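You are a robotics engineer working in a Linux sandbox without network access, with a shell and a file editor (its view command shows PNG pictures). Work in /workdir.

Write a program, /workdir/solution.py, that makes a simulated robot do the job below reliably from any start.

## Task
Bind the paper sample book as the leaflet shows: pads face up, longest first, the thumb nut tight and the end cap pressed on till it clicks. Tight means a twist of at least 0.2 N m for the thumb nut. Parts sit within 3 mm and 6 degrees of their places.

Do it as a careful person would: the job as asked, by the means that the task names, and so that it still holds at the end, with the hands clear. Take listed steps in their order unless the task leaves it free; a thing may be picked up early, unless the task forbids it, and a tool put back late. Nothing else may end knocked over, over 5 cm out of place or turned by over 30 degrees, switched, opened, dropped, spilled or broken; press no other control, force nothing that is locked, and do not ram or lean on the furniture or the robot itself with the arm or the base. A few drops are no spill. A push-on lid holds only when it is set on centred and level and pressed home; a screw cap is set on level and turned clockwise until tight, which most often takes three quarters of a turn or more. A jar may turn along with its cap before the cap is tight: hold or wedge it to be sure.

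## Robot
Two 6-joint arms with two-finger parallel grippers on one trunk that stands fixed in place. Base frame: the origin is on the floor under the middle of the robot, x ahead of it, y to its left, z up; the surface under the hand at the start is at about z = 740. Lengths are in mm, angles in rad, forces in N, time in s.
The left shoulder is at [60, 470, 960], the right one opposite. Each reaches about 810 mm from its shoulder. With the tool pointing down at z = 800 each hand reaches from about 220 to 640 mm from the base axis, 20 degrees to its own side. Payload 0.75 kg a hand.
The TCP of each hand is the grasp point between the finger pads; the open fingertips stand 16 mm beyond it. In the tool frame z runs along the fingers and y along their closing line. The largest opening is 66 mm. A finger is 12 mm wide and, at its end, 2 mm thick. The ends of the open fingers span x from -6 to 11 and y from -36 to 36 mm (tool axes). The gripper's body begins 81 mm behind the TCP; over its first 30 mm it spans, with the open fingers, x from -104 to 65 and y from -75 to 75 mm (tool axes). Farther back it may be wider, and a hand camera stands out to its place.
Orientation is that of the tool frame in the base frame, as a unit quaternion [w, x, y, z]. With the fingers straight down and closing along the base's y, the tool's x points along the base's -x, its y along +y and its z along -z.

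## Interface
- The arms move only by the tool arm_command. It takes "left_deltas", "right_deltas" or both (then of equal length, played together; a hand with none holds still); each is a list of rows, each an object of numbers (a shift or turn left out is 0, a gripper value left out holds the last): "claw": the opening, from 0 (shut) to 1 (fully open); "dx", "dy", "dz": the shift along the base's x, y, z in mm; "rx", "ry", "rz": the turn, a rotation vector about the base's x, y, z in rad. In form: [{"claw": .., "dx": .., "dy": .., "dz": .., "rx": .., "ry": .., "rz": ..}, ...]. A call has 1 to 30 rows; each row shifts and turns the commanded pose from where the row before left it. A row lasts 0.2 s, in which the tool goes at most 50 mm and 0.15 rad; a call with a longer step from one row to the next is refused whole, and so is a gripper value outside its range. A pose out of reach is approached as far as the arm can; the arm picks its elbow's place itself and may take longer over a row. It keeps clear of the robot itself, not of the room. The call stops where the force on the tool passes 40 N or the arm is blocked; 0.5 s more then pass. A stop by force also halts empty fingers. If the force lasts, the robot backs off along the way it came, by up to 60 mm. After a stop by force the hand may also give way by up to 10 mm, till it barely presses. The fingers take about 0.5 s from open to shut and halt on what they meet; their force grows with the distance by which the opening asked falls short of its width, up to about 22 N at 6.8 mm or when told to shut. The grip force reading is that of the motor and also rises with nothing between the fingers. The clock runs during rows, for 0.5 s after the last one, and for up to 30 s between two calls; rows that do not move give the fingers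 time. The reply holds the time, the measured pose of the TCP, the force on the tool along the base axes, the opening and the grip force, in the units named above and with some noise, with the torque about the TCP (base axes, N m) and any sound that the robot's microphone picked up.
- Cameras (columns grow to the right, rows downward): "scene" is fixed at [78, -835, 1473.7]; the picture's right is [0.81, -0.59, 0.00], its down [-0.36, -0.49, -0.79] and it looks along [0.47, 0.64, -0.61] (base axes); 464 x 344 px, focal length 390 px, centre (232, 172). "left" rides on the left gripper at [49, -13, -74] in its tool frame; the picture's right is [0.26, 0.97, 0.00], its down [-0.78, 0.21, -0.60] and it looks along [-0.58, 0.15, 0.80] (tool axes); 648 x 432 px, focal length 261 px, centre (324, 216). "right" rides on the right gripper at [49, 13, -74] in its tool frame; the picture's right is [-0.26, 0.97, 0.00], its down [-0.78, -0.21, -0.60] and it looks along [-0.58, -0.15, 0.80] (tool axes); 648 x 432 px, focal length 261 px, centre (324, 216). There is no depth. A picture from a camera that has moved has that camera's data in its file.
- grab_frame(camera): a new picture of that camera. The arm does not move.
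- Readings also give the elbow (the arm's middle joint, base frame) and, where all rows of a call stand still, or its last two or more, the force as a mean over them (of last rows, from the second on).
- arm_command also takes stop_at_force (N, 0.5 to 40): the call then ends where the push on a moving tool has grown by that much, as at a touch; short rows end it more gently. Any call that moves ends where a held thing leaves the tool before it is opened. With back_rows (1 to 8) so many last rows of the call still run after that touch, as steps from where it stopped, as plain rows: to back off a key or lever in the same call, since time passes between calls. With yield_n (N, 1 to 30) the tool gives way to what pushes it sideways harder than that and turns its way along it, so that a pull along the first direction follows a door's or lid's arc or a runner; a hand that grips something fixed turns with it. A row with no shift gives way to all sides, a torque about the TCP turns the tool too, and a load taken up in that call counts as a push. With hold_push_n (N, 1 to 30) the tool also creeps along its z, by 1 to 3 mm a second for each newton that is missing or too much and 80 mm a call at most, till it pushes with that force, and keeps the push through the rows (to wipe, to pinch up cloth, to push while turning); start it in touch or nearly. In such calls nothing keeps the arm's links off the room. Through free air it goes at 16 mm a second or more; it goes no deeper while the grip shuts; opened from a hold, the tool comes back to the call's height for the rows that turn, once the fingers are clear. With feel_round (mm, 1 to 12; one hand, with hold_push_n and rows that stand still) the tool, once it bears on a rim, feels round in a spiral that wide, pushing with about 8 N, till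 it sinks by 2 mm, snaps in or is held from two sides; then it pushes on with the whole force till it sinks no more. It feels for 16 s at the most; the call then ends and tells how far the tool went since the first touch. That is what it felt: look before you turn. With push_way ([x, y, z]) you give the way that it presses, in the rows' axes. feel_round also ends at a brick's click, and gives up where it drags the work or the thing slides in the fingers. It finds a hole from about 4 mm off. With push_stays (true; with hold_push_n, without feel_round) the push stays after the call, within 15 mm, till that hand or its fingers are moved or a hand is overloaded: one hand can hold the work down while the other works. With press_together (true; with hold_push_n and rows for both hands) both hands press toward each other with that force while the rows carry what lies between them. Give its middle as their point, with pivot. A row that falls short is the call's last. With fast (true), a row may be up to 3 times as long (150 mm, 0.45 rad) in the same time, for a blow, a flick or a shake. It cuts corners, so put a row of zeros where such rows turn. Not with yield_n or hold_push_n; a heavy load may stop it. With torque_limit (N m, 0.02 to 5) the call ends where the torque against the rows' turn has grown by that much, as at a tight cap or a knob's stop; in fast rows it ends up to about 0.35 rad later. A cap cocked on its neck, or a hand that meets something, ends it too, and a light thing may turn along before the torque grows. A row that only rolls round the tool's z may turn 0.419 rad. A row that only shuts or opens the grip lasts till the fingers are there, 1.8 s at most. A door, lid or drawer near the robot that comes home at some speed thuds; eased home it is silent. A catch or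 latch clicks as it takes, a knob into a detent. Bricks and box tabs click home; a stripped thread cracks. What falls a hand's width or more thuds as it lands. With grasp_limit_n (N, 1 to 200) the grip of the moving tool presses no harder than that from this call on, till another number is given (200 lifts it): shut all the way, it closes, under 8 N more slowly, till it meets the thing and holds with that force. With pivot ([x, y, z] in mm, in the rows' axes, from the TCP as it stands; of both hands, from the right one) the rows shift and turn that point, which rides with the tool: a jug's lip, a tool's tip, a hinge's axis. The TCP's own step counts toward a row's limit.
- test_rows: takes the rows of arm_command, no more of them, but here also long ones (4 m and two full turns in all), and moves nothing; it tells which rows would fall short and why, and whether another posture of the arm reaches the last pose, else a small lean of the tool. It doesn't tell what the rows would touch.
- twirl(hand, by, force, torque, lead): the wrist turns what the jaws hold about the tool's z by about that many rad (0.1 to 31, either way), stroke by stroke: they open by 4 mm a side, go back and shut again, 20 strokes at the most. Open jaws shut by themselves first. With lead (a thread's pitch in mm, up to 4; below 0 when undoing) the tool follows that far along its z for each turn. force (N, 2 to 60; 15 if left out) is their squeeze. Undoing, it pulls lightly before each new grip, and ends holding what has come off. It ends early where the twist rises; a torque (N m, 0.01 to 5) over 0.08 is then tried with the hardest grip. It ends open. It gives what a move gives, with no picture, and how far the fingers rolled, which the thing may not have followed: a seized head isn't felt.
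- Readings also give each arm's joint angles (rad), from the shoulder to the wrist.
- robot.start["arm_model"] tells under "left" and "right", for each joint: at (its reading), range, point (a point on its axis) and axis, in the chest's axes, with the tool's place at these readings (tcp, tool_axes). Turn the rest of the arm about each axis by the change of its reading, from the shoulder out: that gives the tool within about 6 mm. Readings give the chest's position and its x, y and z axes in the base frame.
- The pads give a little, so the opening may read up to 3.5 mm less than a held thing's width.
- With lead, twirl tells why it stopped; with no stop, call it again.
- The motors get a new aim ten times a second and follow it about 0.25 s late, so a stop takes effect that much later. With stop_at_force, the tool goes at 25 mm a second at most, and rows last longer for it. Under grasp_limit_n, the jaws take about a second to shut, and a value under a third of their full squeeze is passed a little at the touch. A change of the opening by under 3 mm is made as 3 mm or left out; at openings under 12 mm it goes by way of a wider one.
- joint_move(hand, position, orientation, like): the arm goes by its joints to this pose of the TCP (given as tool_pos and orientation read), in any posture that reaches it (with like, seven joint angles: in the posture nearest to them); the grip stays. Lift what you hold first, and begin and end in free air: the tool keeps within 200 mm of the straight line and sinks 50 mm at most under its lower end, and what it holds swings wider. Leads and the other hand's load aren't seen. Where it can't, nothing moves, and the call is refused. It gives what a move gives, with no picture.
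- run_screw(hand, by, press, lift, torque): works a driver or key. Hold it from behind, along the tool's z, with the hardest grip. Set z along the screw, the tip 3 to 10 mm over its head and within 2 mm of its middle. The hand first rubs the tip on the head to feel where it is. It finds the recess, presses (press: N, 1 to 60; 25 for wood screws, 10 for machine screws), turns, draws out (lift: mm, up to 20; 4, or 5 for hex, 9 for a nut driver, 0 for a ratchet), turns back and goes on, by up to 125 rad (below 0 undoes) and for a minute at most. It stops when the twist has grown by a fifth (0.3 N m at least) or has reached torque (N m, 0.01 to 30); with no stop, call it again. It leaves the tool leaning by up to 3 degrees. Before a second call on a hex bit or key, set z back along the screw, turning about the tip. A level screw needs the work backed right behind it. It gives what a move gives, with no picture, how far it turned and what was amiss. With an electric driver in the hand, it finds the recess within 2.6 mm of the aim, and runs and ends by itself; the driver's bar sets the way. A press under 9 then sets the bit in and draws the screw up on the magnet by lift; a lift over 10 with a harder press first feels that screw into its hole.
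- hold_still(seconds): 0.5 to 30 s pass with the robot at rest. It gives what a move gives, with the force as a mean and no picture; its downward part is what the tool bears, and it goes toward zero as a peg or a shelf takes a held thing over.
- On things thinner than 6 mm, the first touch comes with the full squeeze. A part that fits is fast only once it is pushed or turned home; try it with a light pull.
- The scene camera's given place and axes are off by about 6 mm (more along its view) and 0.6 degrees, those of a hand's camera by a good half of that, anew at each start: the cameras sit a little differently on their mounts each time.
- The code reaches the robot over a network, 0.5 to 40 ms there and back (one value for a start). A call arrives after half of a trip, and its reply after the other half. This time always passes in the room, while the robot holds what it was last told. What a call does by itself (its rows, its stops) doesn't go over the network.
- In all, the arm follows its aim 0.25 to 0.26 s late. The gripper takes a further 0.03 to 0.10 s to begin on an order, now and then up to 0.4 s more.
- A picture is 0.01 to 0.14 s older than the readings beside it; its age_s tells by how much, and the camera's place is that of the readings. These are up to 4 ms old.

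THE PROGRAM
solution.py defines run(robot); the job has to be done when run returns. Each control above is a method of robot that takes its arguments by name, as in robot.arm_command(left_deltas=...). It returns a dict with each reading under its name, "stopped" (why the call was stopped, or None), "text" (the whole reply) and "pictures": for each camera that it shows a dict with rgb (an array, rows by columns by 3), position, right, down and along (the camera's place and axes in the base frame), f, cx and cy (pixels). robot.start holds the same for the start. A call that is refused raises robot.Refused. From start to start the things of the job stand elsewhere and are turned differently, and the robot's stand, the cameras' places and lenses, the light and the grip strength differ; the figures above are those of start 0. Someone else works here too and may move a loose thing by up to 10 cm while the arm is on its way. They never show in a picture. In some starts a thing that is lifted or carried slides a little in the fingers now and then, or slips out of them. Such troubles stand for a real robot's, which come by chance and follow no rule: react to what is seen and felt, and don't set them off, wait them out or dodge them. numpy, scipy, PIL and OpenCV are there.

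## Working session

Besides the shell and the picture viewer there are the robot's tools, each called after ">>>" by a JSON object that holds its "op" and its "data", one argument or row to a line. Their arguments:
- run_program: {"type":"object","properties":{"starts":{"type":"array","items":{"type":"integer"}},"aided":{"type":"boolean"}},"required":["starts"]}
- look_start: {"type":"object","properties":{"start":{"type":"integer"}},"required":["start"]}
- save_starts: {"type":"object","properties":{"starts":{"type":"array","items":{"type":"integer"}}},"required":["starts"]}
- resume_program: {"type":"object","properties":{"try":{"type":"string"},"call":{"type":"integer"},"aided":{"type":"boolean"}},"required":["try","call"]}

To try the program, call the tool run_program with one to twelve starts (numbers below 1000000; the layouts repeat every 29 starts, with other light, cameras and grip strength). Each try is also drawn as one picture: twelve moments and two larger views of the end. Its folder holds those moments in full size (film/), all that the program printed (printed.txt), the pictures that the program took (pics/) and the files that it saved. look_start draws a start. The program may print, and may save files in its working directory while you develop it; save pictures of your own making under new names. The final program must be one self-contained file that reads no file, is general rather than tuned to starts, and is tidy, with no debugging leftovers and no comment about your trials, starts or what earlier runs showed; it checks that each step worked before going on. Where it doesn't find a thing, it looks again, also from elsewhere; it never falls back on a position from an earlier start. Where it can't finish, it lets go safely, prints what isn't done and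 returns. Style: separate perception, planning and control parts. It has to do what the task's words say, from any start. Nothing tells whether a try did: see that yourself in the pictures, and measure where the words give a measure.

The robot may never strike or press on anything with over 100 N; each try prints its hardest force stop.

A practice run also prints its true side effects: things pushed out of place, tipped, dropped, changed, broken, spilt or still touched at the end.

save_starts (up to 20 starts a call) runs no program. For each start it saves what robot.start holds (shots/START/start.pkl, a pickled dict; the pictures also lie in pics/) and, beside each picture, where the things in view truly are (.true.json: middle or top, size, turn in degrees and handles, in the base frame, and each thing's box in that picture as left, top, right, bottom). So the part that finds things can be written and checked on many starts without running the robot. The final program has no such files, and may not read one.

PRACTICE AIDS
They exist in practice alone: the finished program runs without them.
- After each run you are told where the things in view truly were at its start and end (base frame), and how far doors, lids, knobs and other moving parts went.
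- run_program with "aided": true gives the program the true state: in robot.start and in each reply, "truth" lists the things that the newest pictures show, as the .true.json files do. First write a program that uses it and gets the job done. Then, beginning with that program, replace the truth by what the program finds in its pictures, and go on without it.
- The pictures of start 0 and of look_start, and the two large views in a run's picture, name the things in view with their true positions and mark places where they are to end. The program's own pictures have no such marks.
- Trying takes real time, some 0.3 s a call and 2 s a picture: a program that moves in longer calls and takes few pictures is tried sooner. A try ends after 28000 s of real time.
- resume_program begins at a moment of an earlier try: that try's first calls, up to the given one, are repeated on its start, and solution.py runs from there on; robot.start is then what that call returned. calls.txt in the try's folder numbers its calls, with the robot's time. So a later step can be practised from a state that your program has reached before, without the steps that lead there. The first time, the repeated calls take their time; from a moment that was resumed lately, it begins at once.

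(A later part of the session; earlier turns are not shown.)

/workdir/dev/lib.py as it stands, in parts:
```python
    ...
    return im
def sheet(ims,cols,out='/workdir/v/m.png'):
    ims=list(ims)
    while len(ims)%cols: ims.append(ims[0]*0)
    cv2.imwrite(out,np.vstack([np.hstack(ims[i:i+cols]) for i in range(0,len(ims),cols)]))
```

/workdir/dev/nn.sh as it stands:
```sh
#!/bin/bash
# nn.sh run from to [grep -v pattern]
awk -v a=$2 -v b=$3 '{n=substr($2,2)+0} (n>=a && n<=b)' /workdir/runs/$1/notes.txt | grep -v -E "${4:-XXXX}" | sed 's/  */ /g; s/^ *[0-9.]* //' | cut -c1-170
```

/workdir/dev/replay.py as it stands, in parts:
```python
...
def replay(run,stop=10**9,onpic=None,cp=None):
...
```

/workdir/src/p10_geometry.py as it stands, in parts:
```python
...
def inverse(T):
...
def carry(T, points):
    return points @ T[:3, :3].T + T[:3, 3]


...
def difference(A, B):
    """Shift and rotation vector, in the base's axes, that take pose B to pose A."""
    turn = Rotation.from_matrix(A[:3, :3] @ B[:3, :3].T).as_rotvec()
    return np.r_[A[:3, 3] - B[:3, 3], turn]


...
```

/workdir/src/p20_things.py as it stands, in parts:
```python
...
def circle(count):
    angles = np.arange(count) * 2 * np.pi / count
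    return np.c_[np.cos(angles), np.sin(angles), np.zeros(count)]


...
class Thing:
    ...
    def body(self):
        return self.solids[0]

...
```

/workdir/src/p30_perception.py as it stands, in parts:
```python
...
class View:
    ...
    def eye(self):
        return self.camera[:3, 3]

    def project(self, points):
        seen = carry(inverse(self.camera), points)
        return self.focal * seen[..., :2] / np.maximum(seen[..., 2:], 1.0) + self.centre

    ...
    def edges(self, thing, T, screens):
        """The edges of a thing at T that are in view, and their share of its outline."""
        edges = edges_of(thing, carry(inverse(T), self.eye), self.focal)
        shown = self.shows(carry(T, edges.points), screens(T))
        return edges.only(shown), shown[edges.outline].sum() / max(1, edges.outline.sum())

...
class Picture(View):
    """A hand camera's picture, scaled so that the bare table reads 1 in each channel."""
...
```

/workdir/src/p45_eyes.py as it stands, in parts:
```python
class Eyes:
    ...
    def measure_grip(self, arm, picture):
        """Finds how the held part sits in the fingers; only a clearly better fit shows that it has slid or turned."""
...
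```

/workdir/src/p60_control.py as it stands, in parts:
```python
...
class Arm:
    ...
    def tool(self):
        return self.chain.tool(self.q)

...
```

```bash
cd /workdir/dev; python3 sm.py 038 | cut -c1-900; ./nn.sh 038_start36 515 548 'turn \[' | cut -c1-150
```

```text
038_start33 945.0 BAD cream[-18.8 345.6 -51.5]y82.0t0.0 red[ -25.1 -478.   -58.5]y99.0t0.0 cover[  64.5 -469.6  -65.5]y99.0t0.0 ... Stopped, because the cream pad is nowhere to be seen. Not done: cream pad, red pad, cover board, clamp plate, thumb nut, end cap. | cpu 464
     whi#85:gripF; whi#94:pick3; pin#125:pull; pin#148:slid2mm4deg; yel#209:check_seatF; cre#402:sweep; cre#450:sweep; cre#497:sweep
038_start34 1195.2 OK The book is bound. | cpu 111
     whi#91:miss95; whi#91:feel_round; blu#190:pull; blu#258:miss68; blu#258:feel_round; cre#414:joint_move stopped (right hand): the held thing left the tool; the commanded pose is now; cre#414:recover; red#453:pull; cov#555:slid1mm6deg; cla#583:gripF; cla#596: stopped in row 5 (right hand): the held thing left the tool; the commanded p; cla#596:recover; cla#603:pull; cla#620:pull; cla#644:pull; cla#667:pick3; cla#693:pick4; thu#767:miss95; thu#767:feel_round; thu#769:slid3mm0deg
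038_start36 1010.9 OK The book is bound. | cpu 74
     whi#50:drag_stand; whi#60:T stand[ 482. -129.  797.  -92.    0.]->[ 463. -154.  797.  -87.    0.]; pin#130:slid0mm5deg; gre#240: stopped in row 5 (left hand): the held thing left the tool; the commanded po; gre#240:recover; gre#269:pick3; cov#496:miss95; cov#496:feel_round; cla#525:slid1mm60deg; cla#531:slid2mm60deg; cla#531:miss95; cla#531:feel_round; cla#533:gripF; cla#533:miss95; cla#540:slid3mm16deg; thu#599:miss95; thu#599:feel_round; thu#601:slid3mm0deg
038_start39 884.3 OK The book is bound. | cpu 59
     pin#106:miss95; pin#106:feel_round; gre#223:miss68; gre#223:feel_round; pur#291:miss68; pur#291:feel_round; pur#293:miss68; red#357:T cover[402. 335. 756.  90.   0.]->[401. 336. 744.  90.   1.]; red#364:pull; red#395:joint_move stopped (left hand): the force on the tool passed its limit at 40 N (the read; red#398:joint_move stopped (left hand): the force on the tool passed its limit at 40 N (the read; cla#479:miss68; cla#479:feel_round
038_start41 1200.8 OK The book is bound. | cpu 79
     whi#91:miss95; whi#91:feel_round; gre#261:miss95; gre#261:feel_round; cre#382:miss95; cre#382:feel_round; red#450:miss95; red#450:feel_round; cov#509:miss95; cov#509:feel_round; cla#528:pull; cla#552:gripF; cla#572:slid3mm29deg; cla#579:slid4mm46deg; cla#589:pick3; cla#605:miss95; cla#605:feel_round
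038_start42 1050.9 OK The book is bound. | cpu 69
     pin#128:miss68; pin#128:feel_round; blu#220:miss95; blu#220:feel_round; cre#392:miss95; cre#392:feel_round; red#425: stopped in row 1 (left hand): the force on the tool passed its limit at 40 N; red#432:pull; red#472:pick3; cov#529:miss68; cov#529:feel_round; cla#566:miss68; cla#566:feel_round; cla#568:miss68; cla#572:miss68; cla#572:feel_round; cla#574:miss68; cla#578:miss68; cla#578:feel_round; cla#580:miss68
038_start43 1154.7 BAD blue[-0.4  0.7 -0.5]y1.0t180.0 The book is bound. | cpu 91
     whi#96:miss68; whi#96:feel_round; pin#129:T orange[ 411. -432.  756.  -60.    1.]->[ 408. -431.  744.  -60.    0.]; pin#136:pull; blu#232:T green[463. 105. 755. -78.   0.]->[374. -15. 753. -18.  11.]; blu#232:T thumb[555. -40. 747.   8.   0.]->[554. -47. 747.  21.   0.]; blu#233:T green[374. -15. 753. -18.  11.]->[389. -60. 751.   9.  14.]; blu#235:gripF; blu#253:T green[389. -60. 751.   9.  13.]->[392. -70. 743.   8.   0.]; gre#285:sweep; gre#334:pick3; gre#348:slid1mm6deg; red#498:pull; red#529:slid6mm0deg; red#537:pick3; cov#586:miss95; cov#586:feel_round; thu#640:drag_stand; thu#647:T stand[ 526. -143.  797.    4.    0.]->[ 386. -176.  797.    8.    0.]; thu#648:T stand[ 386. -176.  797.    8.    0.]->[ 379. -177.  797.    8.    0.]; end#824:miss95; end#824:feel_round; end#826:gripF; end#832:set_aside
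038_start44 920.3 OK The book is bound. | cpu 61
     ora#271:miss95; ora#271:feel_round; red#385:T cover[307.  78. 755. -89.   0.]->[308.  79. 745. -90.   0.]; red#391:pull; red#429: stopped in row 1 (left hand): the force on the tool passed its limit at 40 N; red#441:pick3; cov#487:miss95; cov#487:feel_round; cov#489:slid4mm2deg
038_start45 892.6 OK The book is bound. | cpu 61
     whi#77:miss68; whi#77:feel_round; blu#157:pull; ora#260:miss68; ora#260:feel_round; pur#312:miss95; pur#312:feel_round; red#359:pull
038_start46 954.6 OK The book is bound. | cpu 67
     pin#123:T orange[ 325. -148.  755.  120.    0.]->[ 326. -148.  746.  120.    0.]; pin#130:pull; blu#262:miss68; blu#262:feel_round; gre#307:pick3; gre#322:miss95; gre#322:feel_round
038_start48 1020.8 OK The book is bound. | cpu 67
     blu#147:pull; blu#192:miss68; blu#192:feel_round; ora#259:miss68; ora#259:feel_round; ora#261:miss68; ora#265:miss68; ora#265:feel_round; ora#267:miss68; ora#271:miss68; ora#271:feel_round; ora#273:miss68; ora#277:miss68; ora#277:feel_round; ora#279:miss68; ora#283:miss68; ora#283:feel_round; ora#285:miss68; ora#289:miss68; ora#289:feel_round; ora#291:miss68; ora#291:set_aside; ora#313:joint_move stopped (right hand): the held thing left the tool; the commanded pose is now; ora#313:recover; ora#320:pick3; pur#374:miss68; pur#374:feel_round; cre#397:slid0mm4deg; red#432:T cover[ 404.  476.  755. -120.    0.]->[ 402.  476.  743. -120.    0.]; red#438:pull; red#480:miss68; red#480:feel_round; cla#571:miss95; cla#571:feel_round
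038_start139 1071.2 OK The book is bound. | cpu 81
     whi#63:slid5mm1deg; whi#83:slid1mm5deg; blu#183:pull; pur#359:slid0mm8deg; red#425:slid4mm1deg; red#427:T cover[338. -27. 751. -90.   0.]->[338. -26. 743. -90.   0.]; red#434:pull; red#464:slid7mm1deg; red#472:pick3; red#483:slid1mm7deg; cla#568:slid9mm42deg; cla#568:miss68; cla#568:set_aside; cla#572:slid11mm43deg; cla#606:miss95; cla#606:feel_round
#515 < move R (544.8,-641.0,762.4 y159.8 s11.5) [-2.08 -0.34 -2.48 0.13 0.32 -0.15] [-16.50 6.70 3.40]
#516 < move R (544.8,-641.0,762.4 y159.8 s11.5) [-0.95 -0.24 -0.9 -0.12 0.29 0.1 ] [-3.30 0.00 -4.70]
#517 < move R (543.5,-640.5,755.6 y159.8 s11.5) [ 0.17 -0.51 1.13 -0.05 -0.21 0.13] [11.50 -3.70 8.40]
#519 < set_opening R 0.00 25.30
#520 T clamp [ 553. -639. 743. 160. 0.] -> [ 552. -639. 771. 160. 0.]
#520 < move R (543.9,-641.1,792.0 y160.1 s11.4) [-0.8 0.37 -7.03 0.16 0.44 0.05] [4.10 -1.80 -8.40]
#521 grip True [ 0.18 0.03 0.16 -0.03 -0.1 0.12] tip [ 2.99 -0.02 2.08]
#521 < pick True
#521 > aim R
#522 T clamp [ 552. -639. 771. 160. 0.] -> [ 551. -639. 818. 160. 1.]
#523 T clamp [ 551. -639. 818. 160. 1.] -> [ 479. -122. 872. 94. 1.]
#524 < move R (474.0,-118.7,892.6 y93.5 s11.5) [-0.85 -0.57 -7.41 -0.61 0.7 0.07] [8.80 8.50 -6.50]
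#525 grip True [ 0.77 -0.36 -0.22 0.16 -59.68 0.6 ] tip [ 3.11 0.31 -0.76]
#525 < observe r stand sh0.37 sc0.97 sp0.58 mk0.97 (452.4,-91.8,753.8 y-86.7 s0.1)
#525 < aim True
#526 T clamp [ 479. -122. 871. 93. 1.] -> [459. -99. 851. 93. 59.]
#526 < move R (455.2,-109.7,863.7 y94.4 s71.4) [-0.85 -0.71 -1.4 -0.31 0.06 0.29] [-6.60 -2.10 4.30]
#527 T clamp [459. -99. 851. 93. 59.] -> [461. -98. 853. 94. 60.]
#528 < line_up [ -0.52 2.46 108.91 0.89 0.74 -0.13]
#529 T clamp [461. -98. 853. 93. 60.] -> [460. -98. 849. 92. 60.]
#530 T clamp [460. -98. 849. 92. 60.] -> [461. -98. 847. 90. 62.]
#531 grip True [ 0.43 0.51 1.81 -0.04 60.37 -0.69] tip [ 3.56 -0.15 1.06]
#531 < reached 95.50 False [ 0.3 3.68 104.98 -0.42 61.96 -1.48]
#531 > feel_round
#532 ! arm_command the right tool went since the first touch: [-3.1, -10.4, -0.6]
#532 T clamp [461. -98. 847. 90. 62.] -> [ 459. -105. 849. 93. 78.]
#533 grip False [0. 0. 0. 0. 0. 0.] tip [ 3.56 -0.15 1.06]
#533 < observe r stand sh0.07 sc1.00 sp0.00 mk1.00 (452.3,-91.8,753.8 y-86.8 s0.1)
#533 < reached 95.50 False [ 11.06 0.33 104.71 0.06 63.29 -1.15]
#535 T clamp [ 459. -105. 849. 92. 79.] -> [ 457. -106. 877. 90. 78.]
#535 < move R (453.9,-120.9,890.0 y90.6 s74.1) [-1.26 0.12 -3.65 -0.03 0.43 0.28] [13.00 5.90 -11.20]
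#535 > aim R
#536 T clamp [ 457. -106. 877. 90. 78.] -> [ 457. -106. 956. 89. 78.]
#537 T clamp [ 457. -106. 956. 89. 78.] -> [ 479. -119. 972. 94. 16.]
#538 T clamp [ 479. -119. 972. 94. 16.] -> [ 481. -118. 895. 94. 16.]
#539 T clamp [ 481. -118. 895. 94. 16.] -> [ 479. -119. 876. 94. 15.]
#539 < move R (473.7,-119.3,891.6 y93.3 s10.8) [-0.38 0.39 0.64 0.18 0.04 -0.08] [3.10 1.70 5.20]
#540 grip True [-2.72 0.09 1.31 0.01 16.1 0.38] tip [ 6.1 -0.29 1.49]
#540 < observe r stand sh0.51 sc0.98 sp0.32 mk0.97 (452.1,-91.7,753.8 y-86.8 s0.1)
#540 < aim True
#541 T clamp [ 479. -119. 876. 94. 15.] -> [ 460. -102. 865. 93. 1.]
#541 < move R (453.3,-97.9,879.0 y92.9 s4.8) [ 0.17 0.21 0.64 0.21 -0.08 -0.22] [-18.50 -18.60 -2.90]
#541 < line_up [ -1.25 1.37 108.75 0.72 0.77 -0.22]
#542 T clamp [ 460. -102. 865. 93. 1.] -> [ 458. -103. 852. 93. 1.]
#543 grip True [ 0.15 -0.02 0.11 0.02 0.03 0.19] tip [ 5.95 -0.29 1.39]
#543 < observe r stand sh0.38 sc0.89 sp0.53 mk0.55 (452.1,-92.6,753.8 y-86.9 s0.1)
#543 < reached 95.50 True [-0.25 -0.43 96.65 -0.23 -0.11 0.09]
#544 T clamp [ 458. -103. 852. 93. 1.] -> [ 458. -104. 842. 93. 1.]
#544 < move R (452.3,-99.5,856.9 y92.7 s5.4) [-0.37 0.23 0.38 -0.11 0.24 0.14] [2.40 3.70 4.80]
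#544 > thread R
#545 T clamp [ 458. -104. 842. 93. 1.] -> [ 458. -104. 833. 93. 1.]
#545 < move R (452.3,-99.5,847.9 y92.7 s5.4) [-0.08 0.13 -0.28 -0.13 0.25 0.25] [3.00 1.90 4.60]
#546 T clamp [ 458. -104. 833. 93. 1.] -> [ 458. -104. 824. 93. 0.]
#546 < move R (452.3,-99.5,836.9 y92.7 s5.4) [ 0.03 -0.02 2.28 -0.02 0.1 0.28] [6.00 5.00 10.50]
#547 grip True [ 0.41 -0.82 -1.59 0.05 -1.75 0.65] tip [5.64 0.47 2.81]
#547 < observe r stand sh0.45 sc0.83 sp0.44 mk0.74 (452.1,-92.3,753.8 y-86.8 s0.1)
#547 < reached 68.50 True [ 0.85 -0.89 66.91 -0.19 -2.17 0.89]
#548 < move R (453.0,-99.4,841.7 y92.1 s3.6) [-0.24 -0.79 -1.77 -0.49 0.29 -0.03] [19.60 18.30 -1.30]
#548 < thread True
```

```bash
cd /workdir/dev; cat lib.py | head -60; cat > k8.py <<'EOF'
"""k8.py run cp i,j : show grip trials on these pictures"""
from replay import *
import lib,sys
ims=[]
for a in sys.argv[1:]:
    run,cp,ids=a.split(':');ids=list(map(int,ids.split(',')))
    def onpic(i,B,arm,p):
        if i in ids:
            part=arm.held;T=arm.tool()@arm.grip
            f0=lib.Picture.fit;res=[]
            def f(s,*a):
                r=f0(s,*a);res.append(r);return r
            lib.Picture.fit=f;g=arm.grip;B.eyes.measure_grip(arm,p);g1=arm.grip;arm.grip=g;lib.Picture.fit=f0
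            print(run,i)
            for r in res:
                if r: print('   sc%.2f sh%.2f sp%.2f mk%.2f m%.2f'%(r.score,r.share,r.spill,r.marks,r.matched.mean()),(difference(inverse(T)@r.pose,np.eye(4))*[1,1,1,57.3,57.3,57.3]).round(1))
            im=np.clip(p.raw[:,:,::-1],0,255).astype(np.uint8)
            c=p.project(carry(T,part.body.middle)).round().astype(int);x0,y0=np.clip(c-[110,75],0,[648-220,432-150])
            im=cv2.resize(im[y0:y0+150,x0:x0+220],None,fx=3,fy=3,interpolation=cv2.INTER_CUBIC)
            for r,col in ((res[0],(0,255,0)),):
                if r:
                    for px,m in zip(p.project(carry(r.pose,r.edges.points)),r.matched): cv2.circle(im,tuple(((px-[x0,y0]+.5)*3-.5).round().astype(int)),1,col if m else (0,0,255),-1)
            cv2.putText(im,f'{run} {i}',(5,20),0,.6,(0,255,255),1);ims.append(im)
    replay(run,max(ids),onpic,cp)
c=3 if len(ims)>4 else 2
while len(ims)%c: ims.append(ims[0]*0)
cv2.imwrite('/workdir/v/m.png',np.vstack([np.hstack(ims[i:i+c]) for i in range(0,len(ims),c)]))
EOF
python3 k8.py 038_start36:clamp:525 038_start41:clamp:552,572 038_start139:clamp:568 038_start34:clamp:583 038_start42:clamp:566
```

```text
import glob,pickle,json,sys,time
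for _f in sorted(glob.glob(__import__('os').environ.get('SRC','/workdir/src')+'/p*.py')): exec(compile(open(_f).read(),_f,'exec'))
np.set_printoptions(precision=2,suppress=True,linewidth=170)
def qT(r,h):
    q=r[h+'_orientation'];return pose(Rotation.from_quat([q[1],q[2],q[3],q[0]]).as_matrix(),r[h+'_tool_pos'])
def camT(p): return from_axes([p['right'],p['down'],p['along']],p['position'])
def start(s): return pickle.load(open(f'/workdir/shots/{s}/start.pkl','rb'))
def true_poses(things):
    out={}
    for t in things:
        for th in THINGS:
            if (t['name'].split()[0]==th.name.split()[0] and t['name'].split()[-1]==th.name.split()[-1]) or (th is STAND and 'stand' in t['name']):
                T=level(*t['centre'],np.radians(t['yaw']))@shift(-th.body.middle[0]);T[2,3]=t['foot_top_z'][0]-th.body.low[2];out[th]=T
    return out
def truth_at(s):
    return true_poses([t for c in('scene','left','right') for t in json.load(open(f'/workdir/shots/{s}/pics/000_{c}.true.json'))['things']])
def draw(pic,sights,scale=2,mask=True):
    im=np.clip(pic.image*170,0,255).astype(np.uint8)
    if mask: im[pic.clear==0,2]=np.maximum(im[pic.clear==0,2],80)
    im=cv2.resize(im,None,fx=scale,fy=scale,interpolation=cv2.INTER_CUBIC)[:,:,::-1].copy()
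    for f in sights:
        if f is None: continue
        for u,m in zip(pic.project(carry(f.pose,f.edges.points)),f.matched):
            cv2.circle(im,tuple(np.round((u+.5)*scale-.5).astype(int).tolist()),1,(0,255,0) if m else (0,0,255),-1)
    return im
def sheet(ims,cols,out='/workdir/v/m.png'):
    ims=list(ims)
    while len(ims)%cols: ims.append(ims[0]*0)
    cv2.imwrite(out,np.vstack([np.hstack(ims[i:i+cols]) for i in range(0,len(ims),cols)]))
038_start36 525
   sc0.70 sh0.67 sp0.06 mk1.00 m0.61 [ 0.1  0.2  0.1 -0.  -0.   0.1]
   sc0.69 sh0.67 sp0.06 mk1.00 m0.61 [ 0.2  0.3  0.4 -0.   0.4 -0.1]
   sc0.70 sh0.63 sp0.06 mk1.00 m0.61 [-0.3  0.4  1.7  0.1  1.8 -0.1]
   sc0.74 sh0.68 sp0.06 mk1.00 m0.62 [ 0.5 -0.5 -2.4  0.3 -4.1  1.1]
   sc0.42 sh0.63 sp0.26 mk0.15 m0.41 [-1.9  0.1  2.9 -0.  23.   0.6]
   sc0.41 sh0.70 sp0.03 mk0.54 m0.51 [  2.2   0.    0.1  -0.2 -21.8  -0.2]
   sc0.34 sh0.62 sp0.48 mk0.06 m0.42 [-0.7 -0.3  1.1 -0.  45.9 -0.1]
   sc0.46 sh0.68 sp0.02 mk1.00 m0.52 [  2.3  -0.2   0.8   0.1 -39.5   0. ]
   sc0.64 sh0.57 sp0.71 mk0.00 m0.62 [ 0.5 -0.2  3.5 -0.1 62.7  0.2]
   sc0.81 sh0.63 sp0.01 mk0.27 m0.54 [  0.8  -0.4  -0.2   0.2 -59.7   0.6]
038_start41 552
   sc0.27 sh0.67 sp0.05 mk0.00 m0.92 [-0.   0.  -0.1 -0.  -0.1  0.1]
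   sc0.26 sh0.68 sp0.05 mk0.00 m0.90 [ 0.2 -0.1 -0.2 -0.3 -0.4  0.5]
   sc0.21 sh0.72 sp0.06 mk0.00 m0.74 [-2.7 -0.4  0.5 -0.3  3.5 -0.7]
   sc0.10 sh0.70 sp0.04 mk0.24 m0.43 [  0.7  -0.2  -2.9  -0.1 -10.6   0.3]
   sc0.55 sh0.85 sp0.02 mk0.00 m0.61 [-3.4 -0.4 -0.1 -0.4 29.6 -0.4]
   sc0.04 sh0.65 sp0.03 mk0.15 m0.31 [  3.2  -0.4  -0.5  -0.2 -23.5   0.1]
   sc0.52 sh0.72 sp0.19 mk0.00 m0.54 [-1.7 -0.5  4.1 -0.4 35.9 -0.3]
   sc0.02 sh0.70 sp0.02 mk0.11 m0.18 [  5.1  -0.1  -1.   -0.  -39.5   0. ]
   sc0.01 sh0.77 sp0.07 mk0.09 m0.15 [-2.1  0.3  4.2  0.  64.1 -0.1]
   sc0.02 sh0.77 sp0.03 mk0.02 m0.15 [  5.8   0.1   0.9  -0.1 -62.8   0.1]
   sc0.22 sh0.67 sp0.05 mk0.00 m0.82 [ 0.  -0.3 -0.2 -0.4 -0.4  1.2]
   sc0.24 sh0.67 sp0.05 mk0.00 m0.90 [ 0.1 -0.  -0.2 -0.5 -0.4  0.3]
   sc0.16 sh0.67 sp0.05 mk0.00 m0.71 [-0.2 -1.5 -0.   0.1 -0.2  4.6]
   sc0.12 sh0.55 sp0.06 mk0.00 m0.65 [ 0.8  1.3 -0.4 -1.4 -0.5 -4.4]
038_start41 572
   sc0.27 sh0.65 sp0.08 mk0.00 m0.92 [ 0.  -0.   0.2 -0.  -0.2  0.1]
   sc0.23 sh0.65 sp0.07 mk0.00 m0.89 [-0.  -0.1  0.1 -0.2 -0.5  0.4]
   sc0.04 sh0.63 sp0.09 mk0.00 m0.39 [-0.7 -0.2  2.3 -0.   6.2 -0.3]
   sc0.06 sh0.67 sp0.05 mk0.05 m0.36 [  0.2  -0.1  -2.5  -0.1 -10.4   0.2]
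   sc0.56 sh0.80 sp0.02 mk0.00 m0.62 [-3.3 -0.5  0.1 -0.2 29.2 -0.4]
   sc0.03 sh0.65 sp0.04 mk0.13 m0.31 [  2.3  -0.5   0.3  -0.2 -24.3   0.1]
   sc0.26 sh0.70 sp0.11 mk0.00 m0.33 [-1.2  0.1  2.4  0.1 37.9 -0. ]
   sc0.01 sh0.72 sp0.03 mk0.09 m0.13 [  3.1  -0.3  -0.5  -0.2 -42.   -0. ]
   sc0.07 sh0.78 sp0.02 mk0.45 m0.24 [-3.6 -0.5  4.7  0.3 63.5  0. ]
   sc0.00 sh0.75 sp0.03 mk0.06 m0.06 [  4.6   0.    0.8  -0.4 -63.2  -0. ]
   sc0.23 sh0.65 sp0.07 mk0.00 m0.89 [ 0.1 -0.5  0.  -0.3 -0.5  1.3]
   sc0.25 sh0.67 sp0.08 mk0.00 m0.94 [ 0.1 -0.1  0.  -0.4 -0.5  0.2]
   sc0.15 sh0.67 sp0.07 mk0.00 m0.75 [-0.2 -1.6  0.2  0.1 -0.3  4.5]
   sc0.12 sh0.55 sp0.08 mk0.00 m0.74 [ 1.   1.2 -0.2 -1.3 -0.6 -4.6]
038_start139 568
   sc0.78 sh0.73 sp0.05 mk1.00 m0.84 [ 0.1  0.1  0.2 -0.  -0.1 -0.2]
   sc0.85 sh0.73 sp0.04 mk1.00 m0.84 [-0.   0.3  0.7 -0.  -0.6 -0.5]
   sc0.72 sh0.70 sp0.04 mk1.00 m0.72 [ 0.2 -0.1  3.1  0.2  6.4 -0.5]
   sc0.81 sh0.65 sp0.05 mk1.00 m0.74 [ 0.   0.1 -0.1  0.1 -3.3  0.1]
   sc0.71 sh0.42 sp0.06 mk0.00 m0.68 [-1.1  0.3  3.2  0.1 25.4  0. ]
   sc0.40 sh0.38 sp0.02 mk1.00 m0.53 [  2.5   0.1  -2.7  -0.3 -21.2   0.4]
   sc0.20 sh0.47 sp0.06 mk0.00 m0.38 [-2.1  0.4  8.4  0.2 42.4  0.1]
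   sc0.88 sh0.22 sp0.02 mk1.00 m0.38 [  7.1   0.2  -8.7  -0.4 -41.8   0. ]
038_start34 583
   sc0.29 sh0.67 sp0.02 mk0.00 m0.94 [ 0.   0.1 -0.1  0.1 -0.2  0. ]
   sc0.30 sh0.67 sp0.02 mk0.00 m0.94 [ 1.1 -0.  -0.5  0.4 -0.5 -0.2]
   sc0.20 sh0.70 sp0.02 mk0.00 m0.64 [-2.1 -0.3  0.4  0.   3.9 -0.7]
   sc0.11 sh0.70 sp0.03 mk0.13 m0.42 [ 0.2 -0.  -2.7  0.3 -9.9  0. ]
   sc0.55 sh0.85 sp0.04 mk0.00 m0.62 [-3.3 -0.3 -0.6  0.5 29.5 -0.3]
   sc0.06 sh0.65 sp0.04 mk0.06 m0.25 [  2.8  -0.   -0.6   0.2 -22.2  -0.2]
   sc0.50 sh0.72 sp0.18 mk0.00 m0.51 [-2.  -0.4  3.   0.4 34.8 -0.1]
   sc0.02 sh0.73 sp0.04 mk0.07 m0.16 [  1.8  -0.1   0.    0.1 -43.9  -0.1]
   sc0.02 sh0.78 sp0.03 mk0.14 m0.15 [-2.4 -0.1  3.6 -0.1 61.9  0.1]
   sc0.02 sh0.80 sp0.04 mk0.01 m0.15 [  5.6  -0.2   0.9   0.1 -62.9  -0.1]
   sc0.22 sh0.67 sp0.02 mk0.00 m0.82 [ 0.4 -0.  -0.3  0.8 -0.4  0.4]
   sc0.17 sh0.53 sp0.02 mk0.00 m0.76 [ 0.3  0.6 -0.2  0.5 -0.3 -1.1]
   sc0.16 sh0.67 sp0.02 mk0.00 m0.62 [-0.5 -1.2  0.1  1.9 -0.2  6.1]
   sc0.14 sh0.63 sp0.02 mk0.00 m0.73 [ 0.9  1.2 -0.4 -0.5 -0.4 -5.6]
038_start42 566
   sc0.73 sh0.63 sp0.04 mk1.00 m0.83 [ 0.1  0.   0.1 -0.  -0.  -0. ]
   sc0.91 sh0.63 sp0.04 mk1.00 m0.78 [-1.4  0.2  1.5 -0.2  0.4 -0.1]
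```

View /workdir/v/m.png

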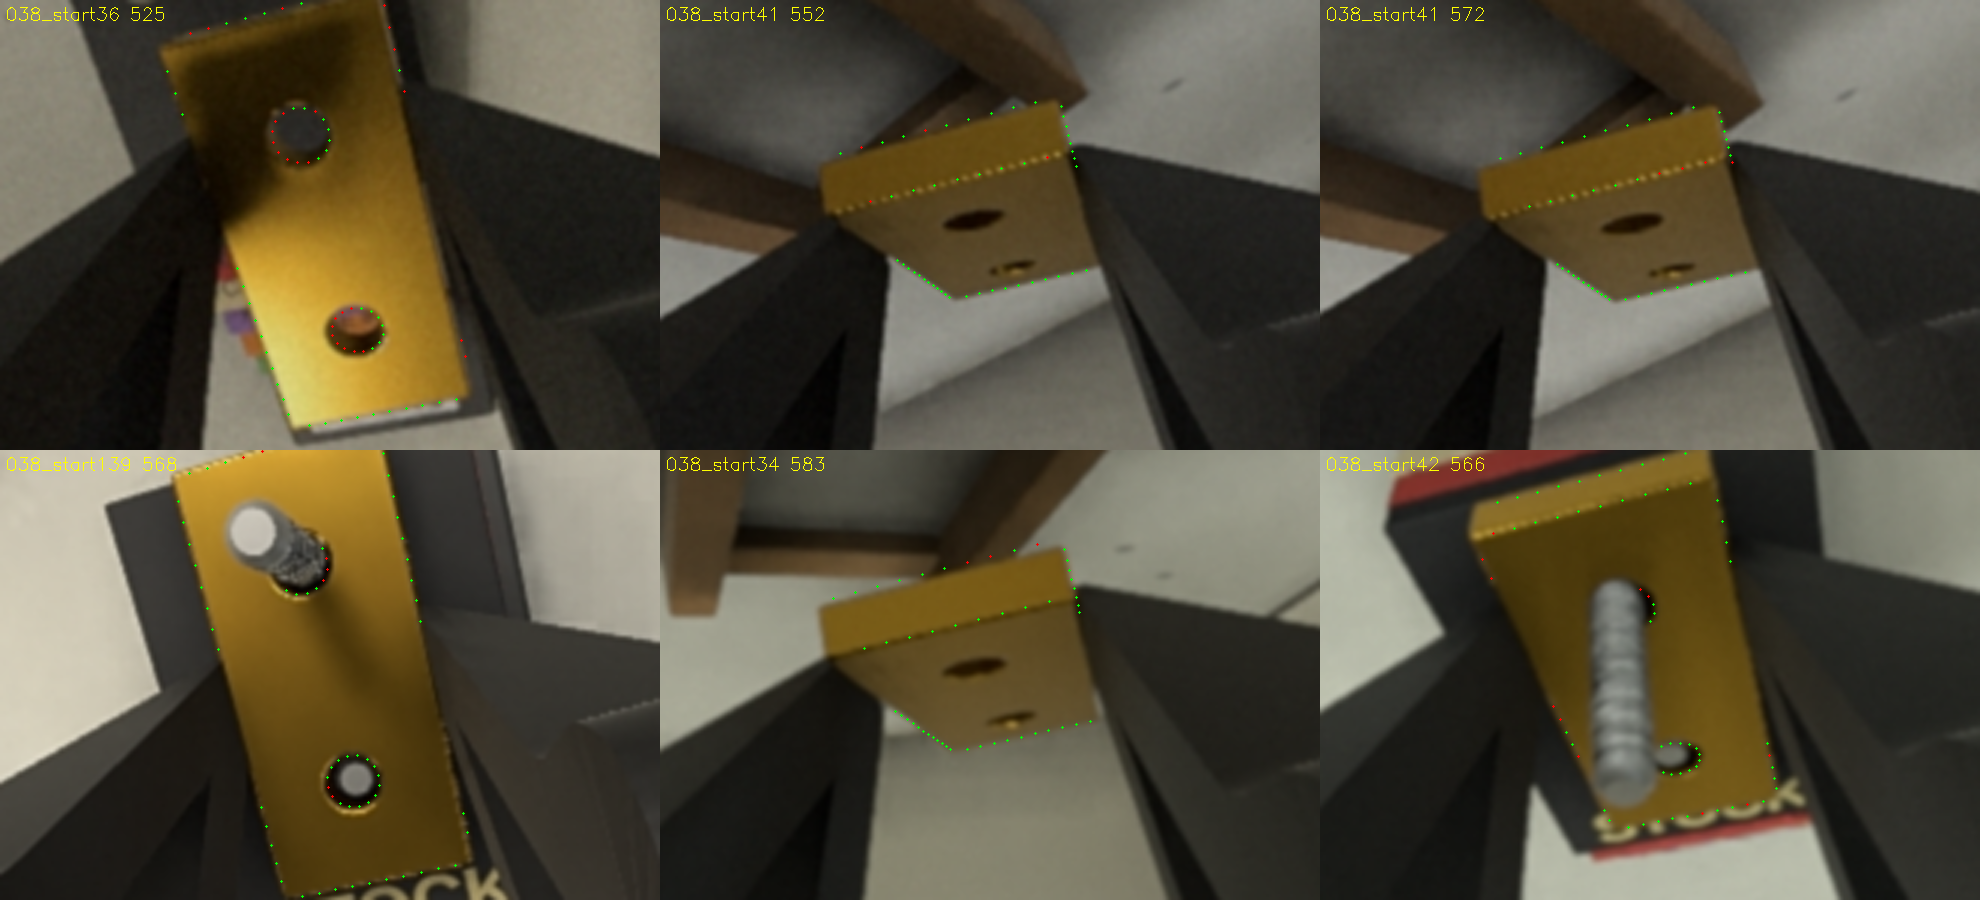

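```bash
cd /workdir/dev; ./nn.sh 038_start42 556 588 'turn \[' | cut -c1-150; ./nn.sh 038_start48 246 275 'turn \[' | cut -c1-150; cat x_tumble.py; cat k6.py
```

```text
#556 T clamp [ 607. -524. 786. 138. 0.] -> [ 482. -105. 888. 171. 0.]
#558 grip True [ 0.01 0.06 -0.08 0.03 -0.02 -0.06] tip [2.51 0.22 2.71]
#558 < observe r stand sh0.38 sc0.98 sp0.05 mk0.93 (438.4,-70.8,753.8 y-9.6 s0.1)
#558 < aim True
#559 T clamp [ 482. -104. 889. 171. 0.] -> [456. -68. 865. 171. 1.]
#559 < move R (440.9,-69.9,880.2 y170.2 s12.1) [-0.74 -1.31 -0.17 -0.57 0.26 -0.02] [-12.30 -16.30 0.30]
#560 < line_up [ 0.21 1.19 108.12 0.51 -0.26 -0.05]
#561 T clamp [457. -67. 865. 171. 1.] -> [456. -68. 853. 171. 0.]
#562 grip True [-0.04 0.05 -0.04 0.02 -0.11 -0.11] tip [2.56 0.18 2.75]
#562 < observe r stand sh0.33 sc0.88 sp0.05 mk0.78 (438.9,-70.8,753.8 y-9.8 s0.1)
#562 < reached 95.50 True [-0.48 -0.27 96.2 -0.21 -0.07 0.05]
#563 T clamp [456. -68. 853. 171. 0.] -> [458. -68. 844. 170. 1.]
#563 < move R (440.6,-70.9,858.3 y170.4 s11.6) [ 1.17 0.18 1.1 0.41 -0.29 -0.31] [1.30 3.80 5.50]
#563 > thread R
#564 T clamp [458. -68. 844. 170. 1.] -> [458. -68. 834. 171. 0.]
#564 < move R (440.7,-70.9,849.3 y170.4 s11.6) [ 1.16 0.35 0.2 0.17 -0.17 -0.06] [0.10 0.70 3.50]
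#565 T clamp [458. -68. 834. 171. 0.] -> [458. -67. 825. 170. 1.]
#565 < move R (440.7,-70.9,838.3 y170.4 s11.6) [ 1.39 0.68 1.37 0.16 -0.34 -0.35] [3.50 4.10 7.60]
#566 grip True [-1.39 0.23 1.51 -0.22 0.44 -0.06] tip [ 3.94 -0.05 1.27]
#566 < observe r stand sh0.45 sc0.81 sp0.08 mk0.59 (443.0,-72.3,754.0 y-9.4 s0.0)
#566 < reached 68.50 False [-2.5 1.52 70.75 -0.67 -1.18 -0.53]
#566 > feel_round
#567 ! arm_command the right tool went since the first touch: [-2.1, 0.3, -0.3]
#567 T cover [465. -69. 819. -9. 0.] -> [463. -68. 819. -9. 1.]
#567 T clamp [458. -67. 825. 170. 1.] -> [456. -67. 824. 171. 1.]
#568 grip True [-0.03 -0.01 -0.07 -0.06 0.2 0.09] tip [ 3.97 -0.04 1.36]
#568 < observe r stand sh0.36 sc0.79 sp0.11 mk0.56 (442.3,-71.8,754.0 y-9.3 s0.0)
#568 < reached 68.50 False [-3.61 1.38 69.93 -0.57 -2.3 -0.26]
#570 T clamp [456. -67. 825. 171. 1.] -> [458. -67. 828. 171. 2.]
#570 < move R (445.4,-72.4,848.0 y170.8 s12.1) [-2.22 0.92 -3.32 0.26 0. 0.07] [-15.60 -15.40 -1.10]
#571 T clamp [458. -67. 828. 171. 2.] -> [458. -67. 825. 171. 1.]
#571 < move R (445.4,-72.4,837.0 y170.8 s12.1) [-1.97 1.27 4.39 0.07 0.21 0.03] [-10.80 -7.10 9.60]
#572 grip True [-0.27 0.03 0.51 -0.13 -0.13 -0.18] tip [ 4.23 -0.07 0.84]
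#572 < reached 68.50 False [-0. 0. 70.84 -0.04 0.17 -0.14]
#572 > feel_round
#573 ! arm_command the right tool went since the first touch: [-2.1, -0.9, 0.2]
#573 T clamp [458. -67. 825. 171. 1.] -> [456. -68. 825. 172. 3.]
#574 grip True [-0.08 -0. -0.09 -0.04 0.06 0.04] tip [ 4.32 -0.07 0.93]
#574 < observe r stand sh0.31 sc0.93 sp0.07 mk0.66 (441.6,-71.0,754.0 y-9.5 s0.0)
#574 < reached 68.50 False [-3.55 -0.17 70.53 2.22 -2.03 0.97]
#576 T clamp [456. -67. 825. 172. 3.] -> [458. -67. 829. 173. 0.]
#576 < move R (445.1,-71.7,847.6 y172.4 s12.1) [-1.89 0.33 -2.52 -0.03 0.14 0.03] [-15.60 -16.20 -1.10]
#577 T clamp [458. -67. 829. 173. 0.] -> [458. -67. 825. 172. 0.]
#577 < move R (445.1,-71.7,836.6 y172.4 s12.1) [-1.56 0.51 4.22 0.18 0.01 -0.37] [-8.30 -5.90 9.30]
#578 grip True [-0.14 -0.06 -0.04 -0.02 -0.02 -0.01] tip [ 4.45 -0. 0.97]
#578 < observe r stand sh0.40 sc0.76 sp0.05 mk0.73 (442.7,-71.3,754.0 y-9.1 s0.0)
#578 < reached 68.50 False [-1.13 0.48 70.54 0.21 -0.74 1.19]
#578 > feel_round
#579 ! arm_command the right tool went since the first touch: [-1.7, 0.2, -0.4]
#579 T clamp [458. -67. 825. 172. 0.] -> [456. -67. 824. 173. 1.]
#580 grip True [ 0.09 -0.12 0.14 0.01 -0.1 -0.22] tip [4.37 0.13 0.82]
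#580 < observe r stand sh0.32 sc0.76 sp0.05 mk0.47 (443.5,-70.8,754.0 y-8.8 s0.0)
#580 < reached 68.50 False [-3.58 0.09 70.23 0.27 -1.7 2.02]
#582 T clamp [457. -67. 825. 173. 1.] -> [458. -67. 826. 169. 1.]
#582 < move R (447.1,-71.4,847.5 y169.9 s11.9) [-2.31 0.85 -4.53 -0.21 0.41 0.15] [-16.30 -17.00 -0.70]
#583 T clamp [458. -67. 826. 169. 1.] -> [458. -67. 824. 169. 0.]
#583 < move R (447.1,-71.4,836.5 y169.9 s11.9) [-1.89 0.89 4.17 -0.07 0.25 -0.05] [-1.40 4.50 16.80]
#584 grip True [ 0.13 0.17 0.25 -0.03 -0.15 -0.12] tip [ 4.23 -0.03 0.56]
#584 < reached 68.50 True [ 0. -0. 70.4 -0.12 0.17 -1.88]
#585 < move R (445.1,-70.4,840.6 y171.7 s11.8) [-0.23 -0.16 0.8 -0.06 0.15 -0.64] [8.30 11.90 -0.50]
#585 < thread True
#587 < move R (446.0,-69.8,890.0 y171.6 s11.7) [ 0.55 0.48 -4.02 -0.13 0.15 -0.06] [-0.60 -1.20 -7.40]
#587 > check_seat R clamp
#246 T orange [ 484. -272. 756. -91. 0.] -> [ 484. -271. 788. -91. 0.]
#246 < move R (490.8,-236.9,802.0 y89.0 s23.0) [ 0.58 0.26 -2.54 -0.02 0.17 0.03] [0.40 0.40 -9.10]
#247 grip True [-0.9 -0.06 -0.07 0.08 0.15 -0.05] tip [1.17 0.06 1.69]
#247 < pick True
#247 > aim R
#248 T orange [ 484. -271. 788. -91. 0.] -> [ 483. -271. 825. -91. 0.]
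#249 T orange [ 483. -271. 825. -91. 0.] -> [ 384. -11. 898. -101. 2.]
#250 T orange [ 384. -11. 898. -101. 2.] -> [ 383. -13. 877. -101. 0.]
#250 < move R (392.8,21.7,891.0 y79.4 s22.8) [ 0.27 0.19 -1.59 -0.21 0.12 -0.03] [-1.90 -3.00 3.60]
#251 grip True [ 0.09 0.01 -0.03 0.07 -0.05 0.02] tip [1.08 0.05 1.72]
#251 < observe r stand sh0.37 sc0.95 sp0.04 mk0.82 (431.4,56.3,753.9 y-100.6 s0.0)
#251 < aim True
#252 T orange [ 383. -13. 877. -101. 0.] -> [ 418. 12. 860. -101. 0.]
#252 < move R (430.4,48.0,877.0 y79.5 s23.5) [-1.76 -1.22 -3.81 -0.4 0.45 -0.17] [-17.90 -20.10 -1.50]
#253 T orange [ 418. 12. 860. -101. 0.] -> [ 420. 13. 863. -101. 1.]
#253 < line_up [ -0.87 0.58 106.77 0.33 0.46 -0.17]
#254 T orange [ 420. 13. 863. -101. 1.] -> [ 419. 13. 851. -101. 0.]
#255 grip True [-0.13 0.03 0.06 0.03 -0.04 0.05] tip [1.21 0.02 1.66]
#255 < observe r stand sh0.24 sc1.00 sp0.04 mk0.00 (431.5,56.4,753.9 y-100.6 s0.0)
#255 < reached 95.50 True [-0.42 0.53 94.31 0.01 -0.28 -0.15]
#256 T orange [ 419. 13. 851. -101. 0.] -> [ 420. 13. 843. -101. 0.]
#256 < move R (429.8,47.1,854.9 y79.3 s22.9) [ 1.16 1.05 0.57 -0.1 -0.1 0.03] [3.10 3.50 6.40]
#256 > thread R
#257 T orange [ 420. 13. 843. -101. 0.] -> [ 420. 13. 835. -101. 0.]
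#257 < move R (429.8,47.1,845.9 y79.3 s22.9) [ 0.98 1.04 2. -0.04 -0.29 0.14] [2.60 3.50 6.20]
#258 T orange [ 420. 13. 835. -101. 0.] -> [ 420. 13. 829. -101. 0.]
#258 < move R (429.8,47.1,834.9 y79.3 s22.9) [ 1.34 1.43 6.78 0.13 -0.18 0.15] [0.20 -1.20 12.50]
#259 grip True [ 0.03 -0.01 0.2 0.03 -0.29 -0.02] tip [1.19 0.03 1.45]
#259 < observe r stand sh0.24 sc1.00 sp0.05 mk0.92 (432.1,57.4,753.9 y-100.6 s0.0)
#259 < reached 68.50 False [-0.57 0.77 73.14 0.23 -0.01 0.16]
#259 > feel_round
#260 ! arm_command the right tool went since the first touch: [0.1, 1.1, -0.7] stopped in row 3 (right hand): the force on the tool passed its limit a
#260 T stand [ 414. -15. 797. -101. 0.] -> [ 413. -13. 797. -102. 0.]
#260 T pink [ 415. -9. 764. -101. 0.] -> [ 414. -7. 764. -102. 0.]
#260 T yellow [ 415. -3. 771. -103. 0.] -> [ 413. -2. 771. -104. 0.]
#261 grip True [ 0.24 0.03 0.05 -0.05 -1.91 -0.1 ] tip [ 0.99 -0. 1.37]
#261 < observe r stand sh0.24 sc1.00 sp0.07 mk0.92 (432.3,58.5,753.9 y-101.7 s0.0)
#261 < reached 68.50 False [-0.5 0.63 72.74 -0.07 -1.64 0.58]
#263 < move R (430.3,48.9,845.3 y78.3 s25.1) [ 0.64 0.07 -4. -0.36 0.31 -0. ] [19.50 23.00 -1.90]
#264 < move R (430.3,48.9,834.3 y78.3 s25.1) [ 0.95 0.64 6.52 0.28 -0.09 -0.29] [6.50 3.50 15.80]
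#265 grip True [ 0.33 -0.02 -0.1 -0.08 -1.45 -0.08] tip [0.7 0.01 1.45]
#265 < observe r stand sh0.23 sc1.00 sp0.04 mk0.93 (432.4,58.4,753.9 y-101.9 s0.0)
#265 < reached 68.50 False [-0.56 0.71 72.46 0.03 -1.19 -0.13]
#265 > feel_round
#266 ! arm_command the right tool went since the first touch: [0.3, 2.1, -0.1] stopped in row 3 (right hand): the force on the tool passed its limit a
#266 T stand [ 413. -13. 797. -102. 0.] -> [ 411. -11. 797. -104. 0.]
#266 T white [ 413. -13. 758. -102. 0.] -> [ 411. -10. 757. -104. 0.]
#266 T pink [ 413. -7. 765. -102. 0.] -> [ 412. -5. 764. -104. 0.]
#266 T yellow [ 413. -2. 772. -104. 0.] -> [ 412. 1. 771. -106. 0.]
#266 T blue [ 416. 2. 779. -102. 0.] -> [ 415. 5. 778. -103. 0.]
#266 T green [ 418. 8. 786. -102. 0.] -> [ 417. 10. 785. -103. 0.]
#266 T orange [ 419. 15. 830. -102. 1.] -> [ 420. 17. 830. -102. 2.]
#267 grip True [ 0.11 0.04 0.3 -0.01 -0.61 -0.09] tip [ 0.6 -0.03 1.15]
#267 < observe r stand sh0.24 sc1.00 sp0.04 mk0.96 (432.8,60.5,753.9 y-103.2 s0.0)
#267 < reached 68.50 False [-0.36 0.35 72.62 -0.04 -1.81 1.08]
#269 < move R (430.8,50.9,844.7 y78.7 s27.2) [-0.22 0.21 -3.9 -0.39 0.18 -0.07] [18.30 21.00 -2.00]
#270 < move R (430.8,50.9,833.7 y78.7 s27.2) [ 0.35 1.24 6.4 0.22 0.19 -0.19] [-3.70 -4.70 13.10]
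#271 grip True [ 0.24 -0.02 -0.19 0.05 -1.73 -0.17] tip [ 0.4 -0.01 1.32]
#271 < observe r stand sh0.12 sc1.00 sp0.12 mk0.93 (433.1,60.8,753.9 y-103.8 s0.0)
#271 < reached 68.50 False [-0.75 -0.29 72.3 -0.12 -1.55 2. ]
#271 > feel_round
#272 ! arm_command the right tool went since the first touch: [0.3, 1.0, -0.1] stopped in row 3 (right hand): the force on the tool passed its limit a
#272 T white [ 411. -10. 757. -104. 0.] -> [ 410. -8. 757. -105. 0.]
#272 T yellow [ 412. 1. 771. -106. 0.] -> [ 412. 3. 771. -107. 0.]
#272 T blue [ 415. 5. 778. -104. 0.] -> [ 414. 7. 778. -105. 0.]
#273 grip True [ 0.15 0.03 0.27 0.01 -0.56 -0.07] tip [ 0.26 -0.04 1.05]
#273 < observe r stand sh0.09 sc1.00 sp0.06 mk0.60 (433.3,62.2,753.9 y-104.4 s0.0)
#273 < reached 68.50 False [-0.15 -0.25 72.69 -0.12 -1.96 2.32]
#275 T orange [ 420. 18. 830. -102. 2.] -> [ 418. 19. 829. -106. 1.]
#275 < move R (430.5,52.6,844.2 y74.3 s29.5) [ 0.86 -0.19 -4.31 -0.53 0.08 0.17] [16.50 16.60 -2.30]

# ---- harness: tumble parts on purpose and gather pictures ----
def _truth(part):
    for n,c in _R.seen.items():
        if n.split()[0]==part.name.split()[0]: return c
def _throw(s,part,rng,turn,high):
    for _ in range(4):
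        s.find(part)
        route=s.planner.route(part,list(s.arms),False)
        if route is None: return False
        arm=s.use(route.hand);route=s.approach(arm,part,route,False)
        if route is None: continue
        g=route.grasp
        cs=s.planner.pick_costs(arm.hand,part,s.world.poses[part],s.planner.obstacles([part]))
        G=s.planner.grasps[part]
        if turn>1.2:
            k=np.argmin(cs+np.array([8*abs(abs(x.tool[2,0])-0.6) for x in G]));g=G[k]
            s.travel(arm,backed(s.world.poses[part]@g.tool,HOVER))
        if s.pick(arm,part,g): break
    else: return False
    spots,costs=s.planner.spots(part,arm.tool());best=None
    for k in np.argsort(costs)[:400]:
        for sign in(1,-1):
            P=spots[k]@shift(*part.body.middle)@pose(rotation(sign*turn*arm.grip[1,:3]))@shift(*-part.body.middle)
            P=shift(z=TABLE+high-carry(P,part.hull())[:,2].min())@P
            t=P@inverse(arm.grip);t=shift(z=max(0.,9.-clearance(t,66.,[])[0]))@t;c=strain(arm.chain,t)+costs[k]
            if np.isfinite(c) and clearance(t,66.,s.planner.obstacles([part]))[0]>8 and (best is None or c<best[0]): best=c,t
    if best is None: note('no throw');s.set_aside(arm);return False
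    s.rise(arm);s.travel(arm,shift(z=40.)@best[1]);s.eyes.picture(arm);arm.move(best[1],free=False);last=arm.tool()@arm.grip
    s.let_go(arm);arm.move(backed(arm.tool(),HOVER),free=False)
    s.seek(arm,part,last);note('THROWN',part,turn,high,'truth',_truth(part),'seen',_pp(s,part))
    return arm
def _pp(s,part):
    T=s.world.poses.get(part)
    return None if T is None else np.r_[carry(T,part.body.middle),np.degrees(heading(T)),np.degrees(slope(T))]
def _gallery(s,arm,part):
    c=_truth(part)[:3];n=0
    for d,turn,lean in[(150,0,0),(150,2,0.3),(200,4,-.3),(200,1,0),(280,3,0),(400,5,0),(130,-1,0.),(130,-2,0.)]:
        t=sight(c,turn,lean,d)
        if np.isfinite(strain(arm.chain,t)) and clearance(t,66.,s.planner.obstacles())[0]>14:
            s.travel(arm,t);s.eyes.picture(arm);note('GALLERY',part,_truth(part))
def _work(s):
    s.sweep(THINGS,whole=True);s.find(STAND)
    rng=np.random.default_rng(int(abs(s.world.poses[STAND][0,3])))
    for part,turn,high in _PLAN(rng):
        try:
            checkpoint(s,f'{len(_R.log)}')
            arm=_throw(s,part,rng,turn,high)
            if not arm: continue
            checkpoint(s,f'{len(_R.log)}')
            if _GALLERY: _gallery(s,arm,part)
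            for _ in range(4):
                if _truth(part)[4]<10 and part in s.world.poses and slope(s.world.poses[part])<.2: break
                s.find(part);route=s.planner.route(part,list(s.arms),False)
                if route is None: note('NOROUTE');break
                arm=s.use(route.hand);route=s.approach(arm,part,route,False);note('LOOKED',part,'truth',_truth(part),'seen',_pp(s,part))
                if route and s.pick(arm,part,route.grasp): s.put_down(arm,route.spot)
                note('RIGHTED?',part,'truth',_truth(part),'seen',_pp(s,part))
        except Dropped as d: s.recover(*d.args)
        except Stuck as e: note('STUCK',str(e))
Binder.work=_work
import os;os.environ['SRC']='/workdir/old/src_030'
from replay import *
ims=[]
def mk(ids):
  def on(i,B,arm,p):
    if i in ids:
        T=arm.tool()@arm.grip;c=p.project(carry(T,np.array([14,0,7.])));raw=B.robot.L[i][2]['pictures'][arm.hand]['rgb'][:,:,::-1]
        k=4;im=cv2.resize(raw,None,fx=k,fy=k,interpolation=cv2.INTER_CUBIC);im=np.clip(im*1.3,0,255).astype(np.uint8)
        S=B.world.poses[STAND]
        for P,col in((carry(T,np.vstack([3.45*circle(20)+[x,0,7] for x in(0,28)])),(0,0,255)),(carry(S,np.vstack([3*circle(20)+[0,0,100],3*circle(20)+[28,0,73]])),(255,0,0))):
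            for u in p.project(P): cv2.circle(im,tuple(((u+.5)*k-.5).round().astype(int).tolist()),1,col,-1)
        im=cv2.getRectSubPix(im,(460,700),tuple((c*k-[0,60]).tolist()));cv2.putText(im,str(i),(5,20),0,.6,(0,255,255),1);ims.append(im)
  return on
replay('030_start57',290,mk((263,267,273,279)),'green')
replay('030_start30',150,mk((121,125,131,134)),'white')
sheet(ims,4)
```

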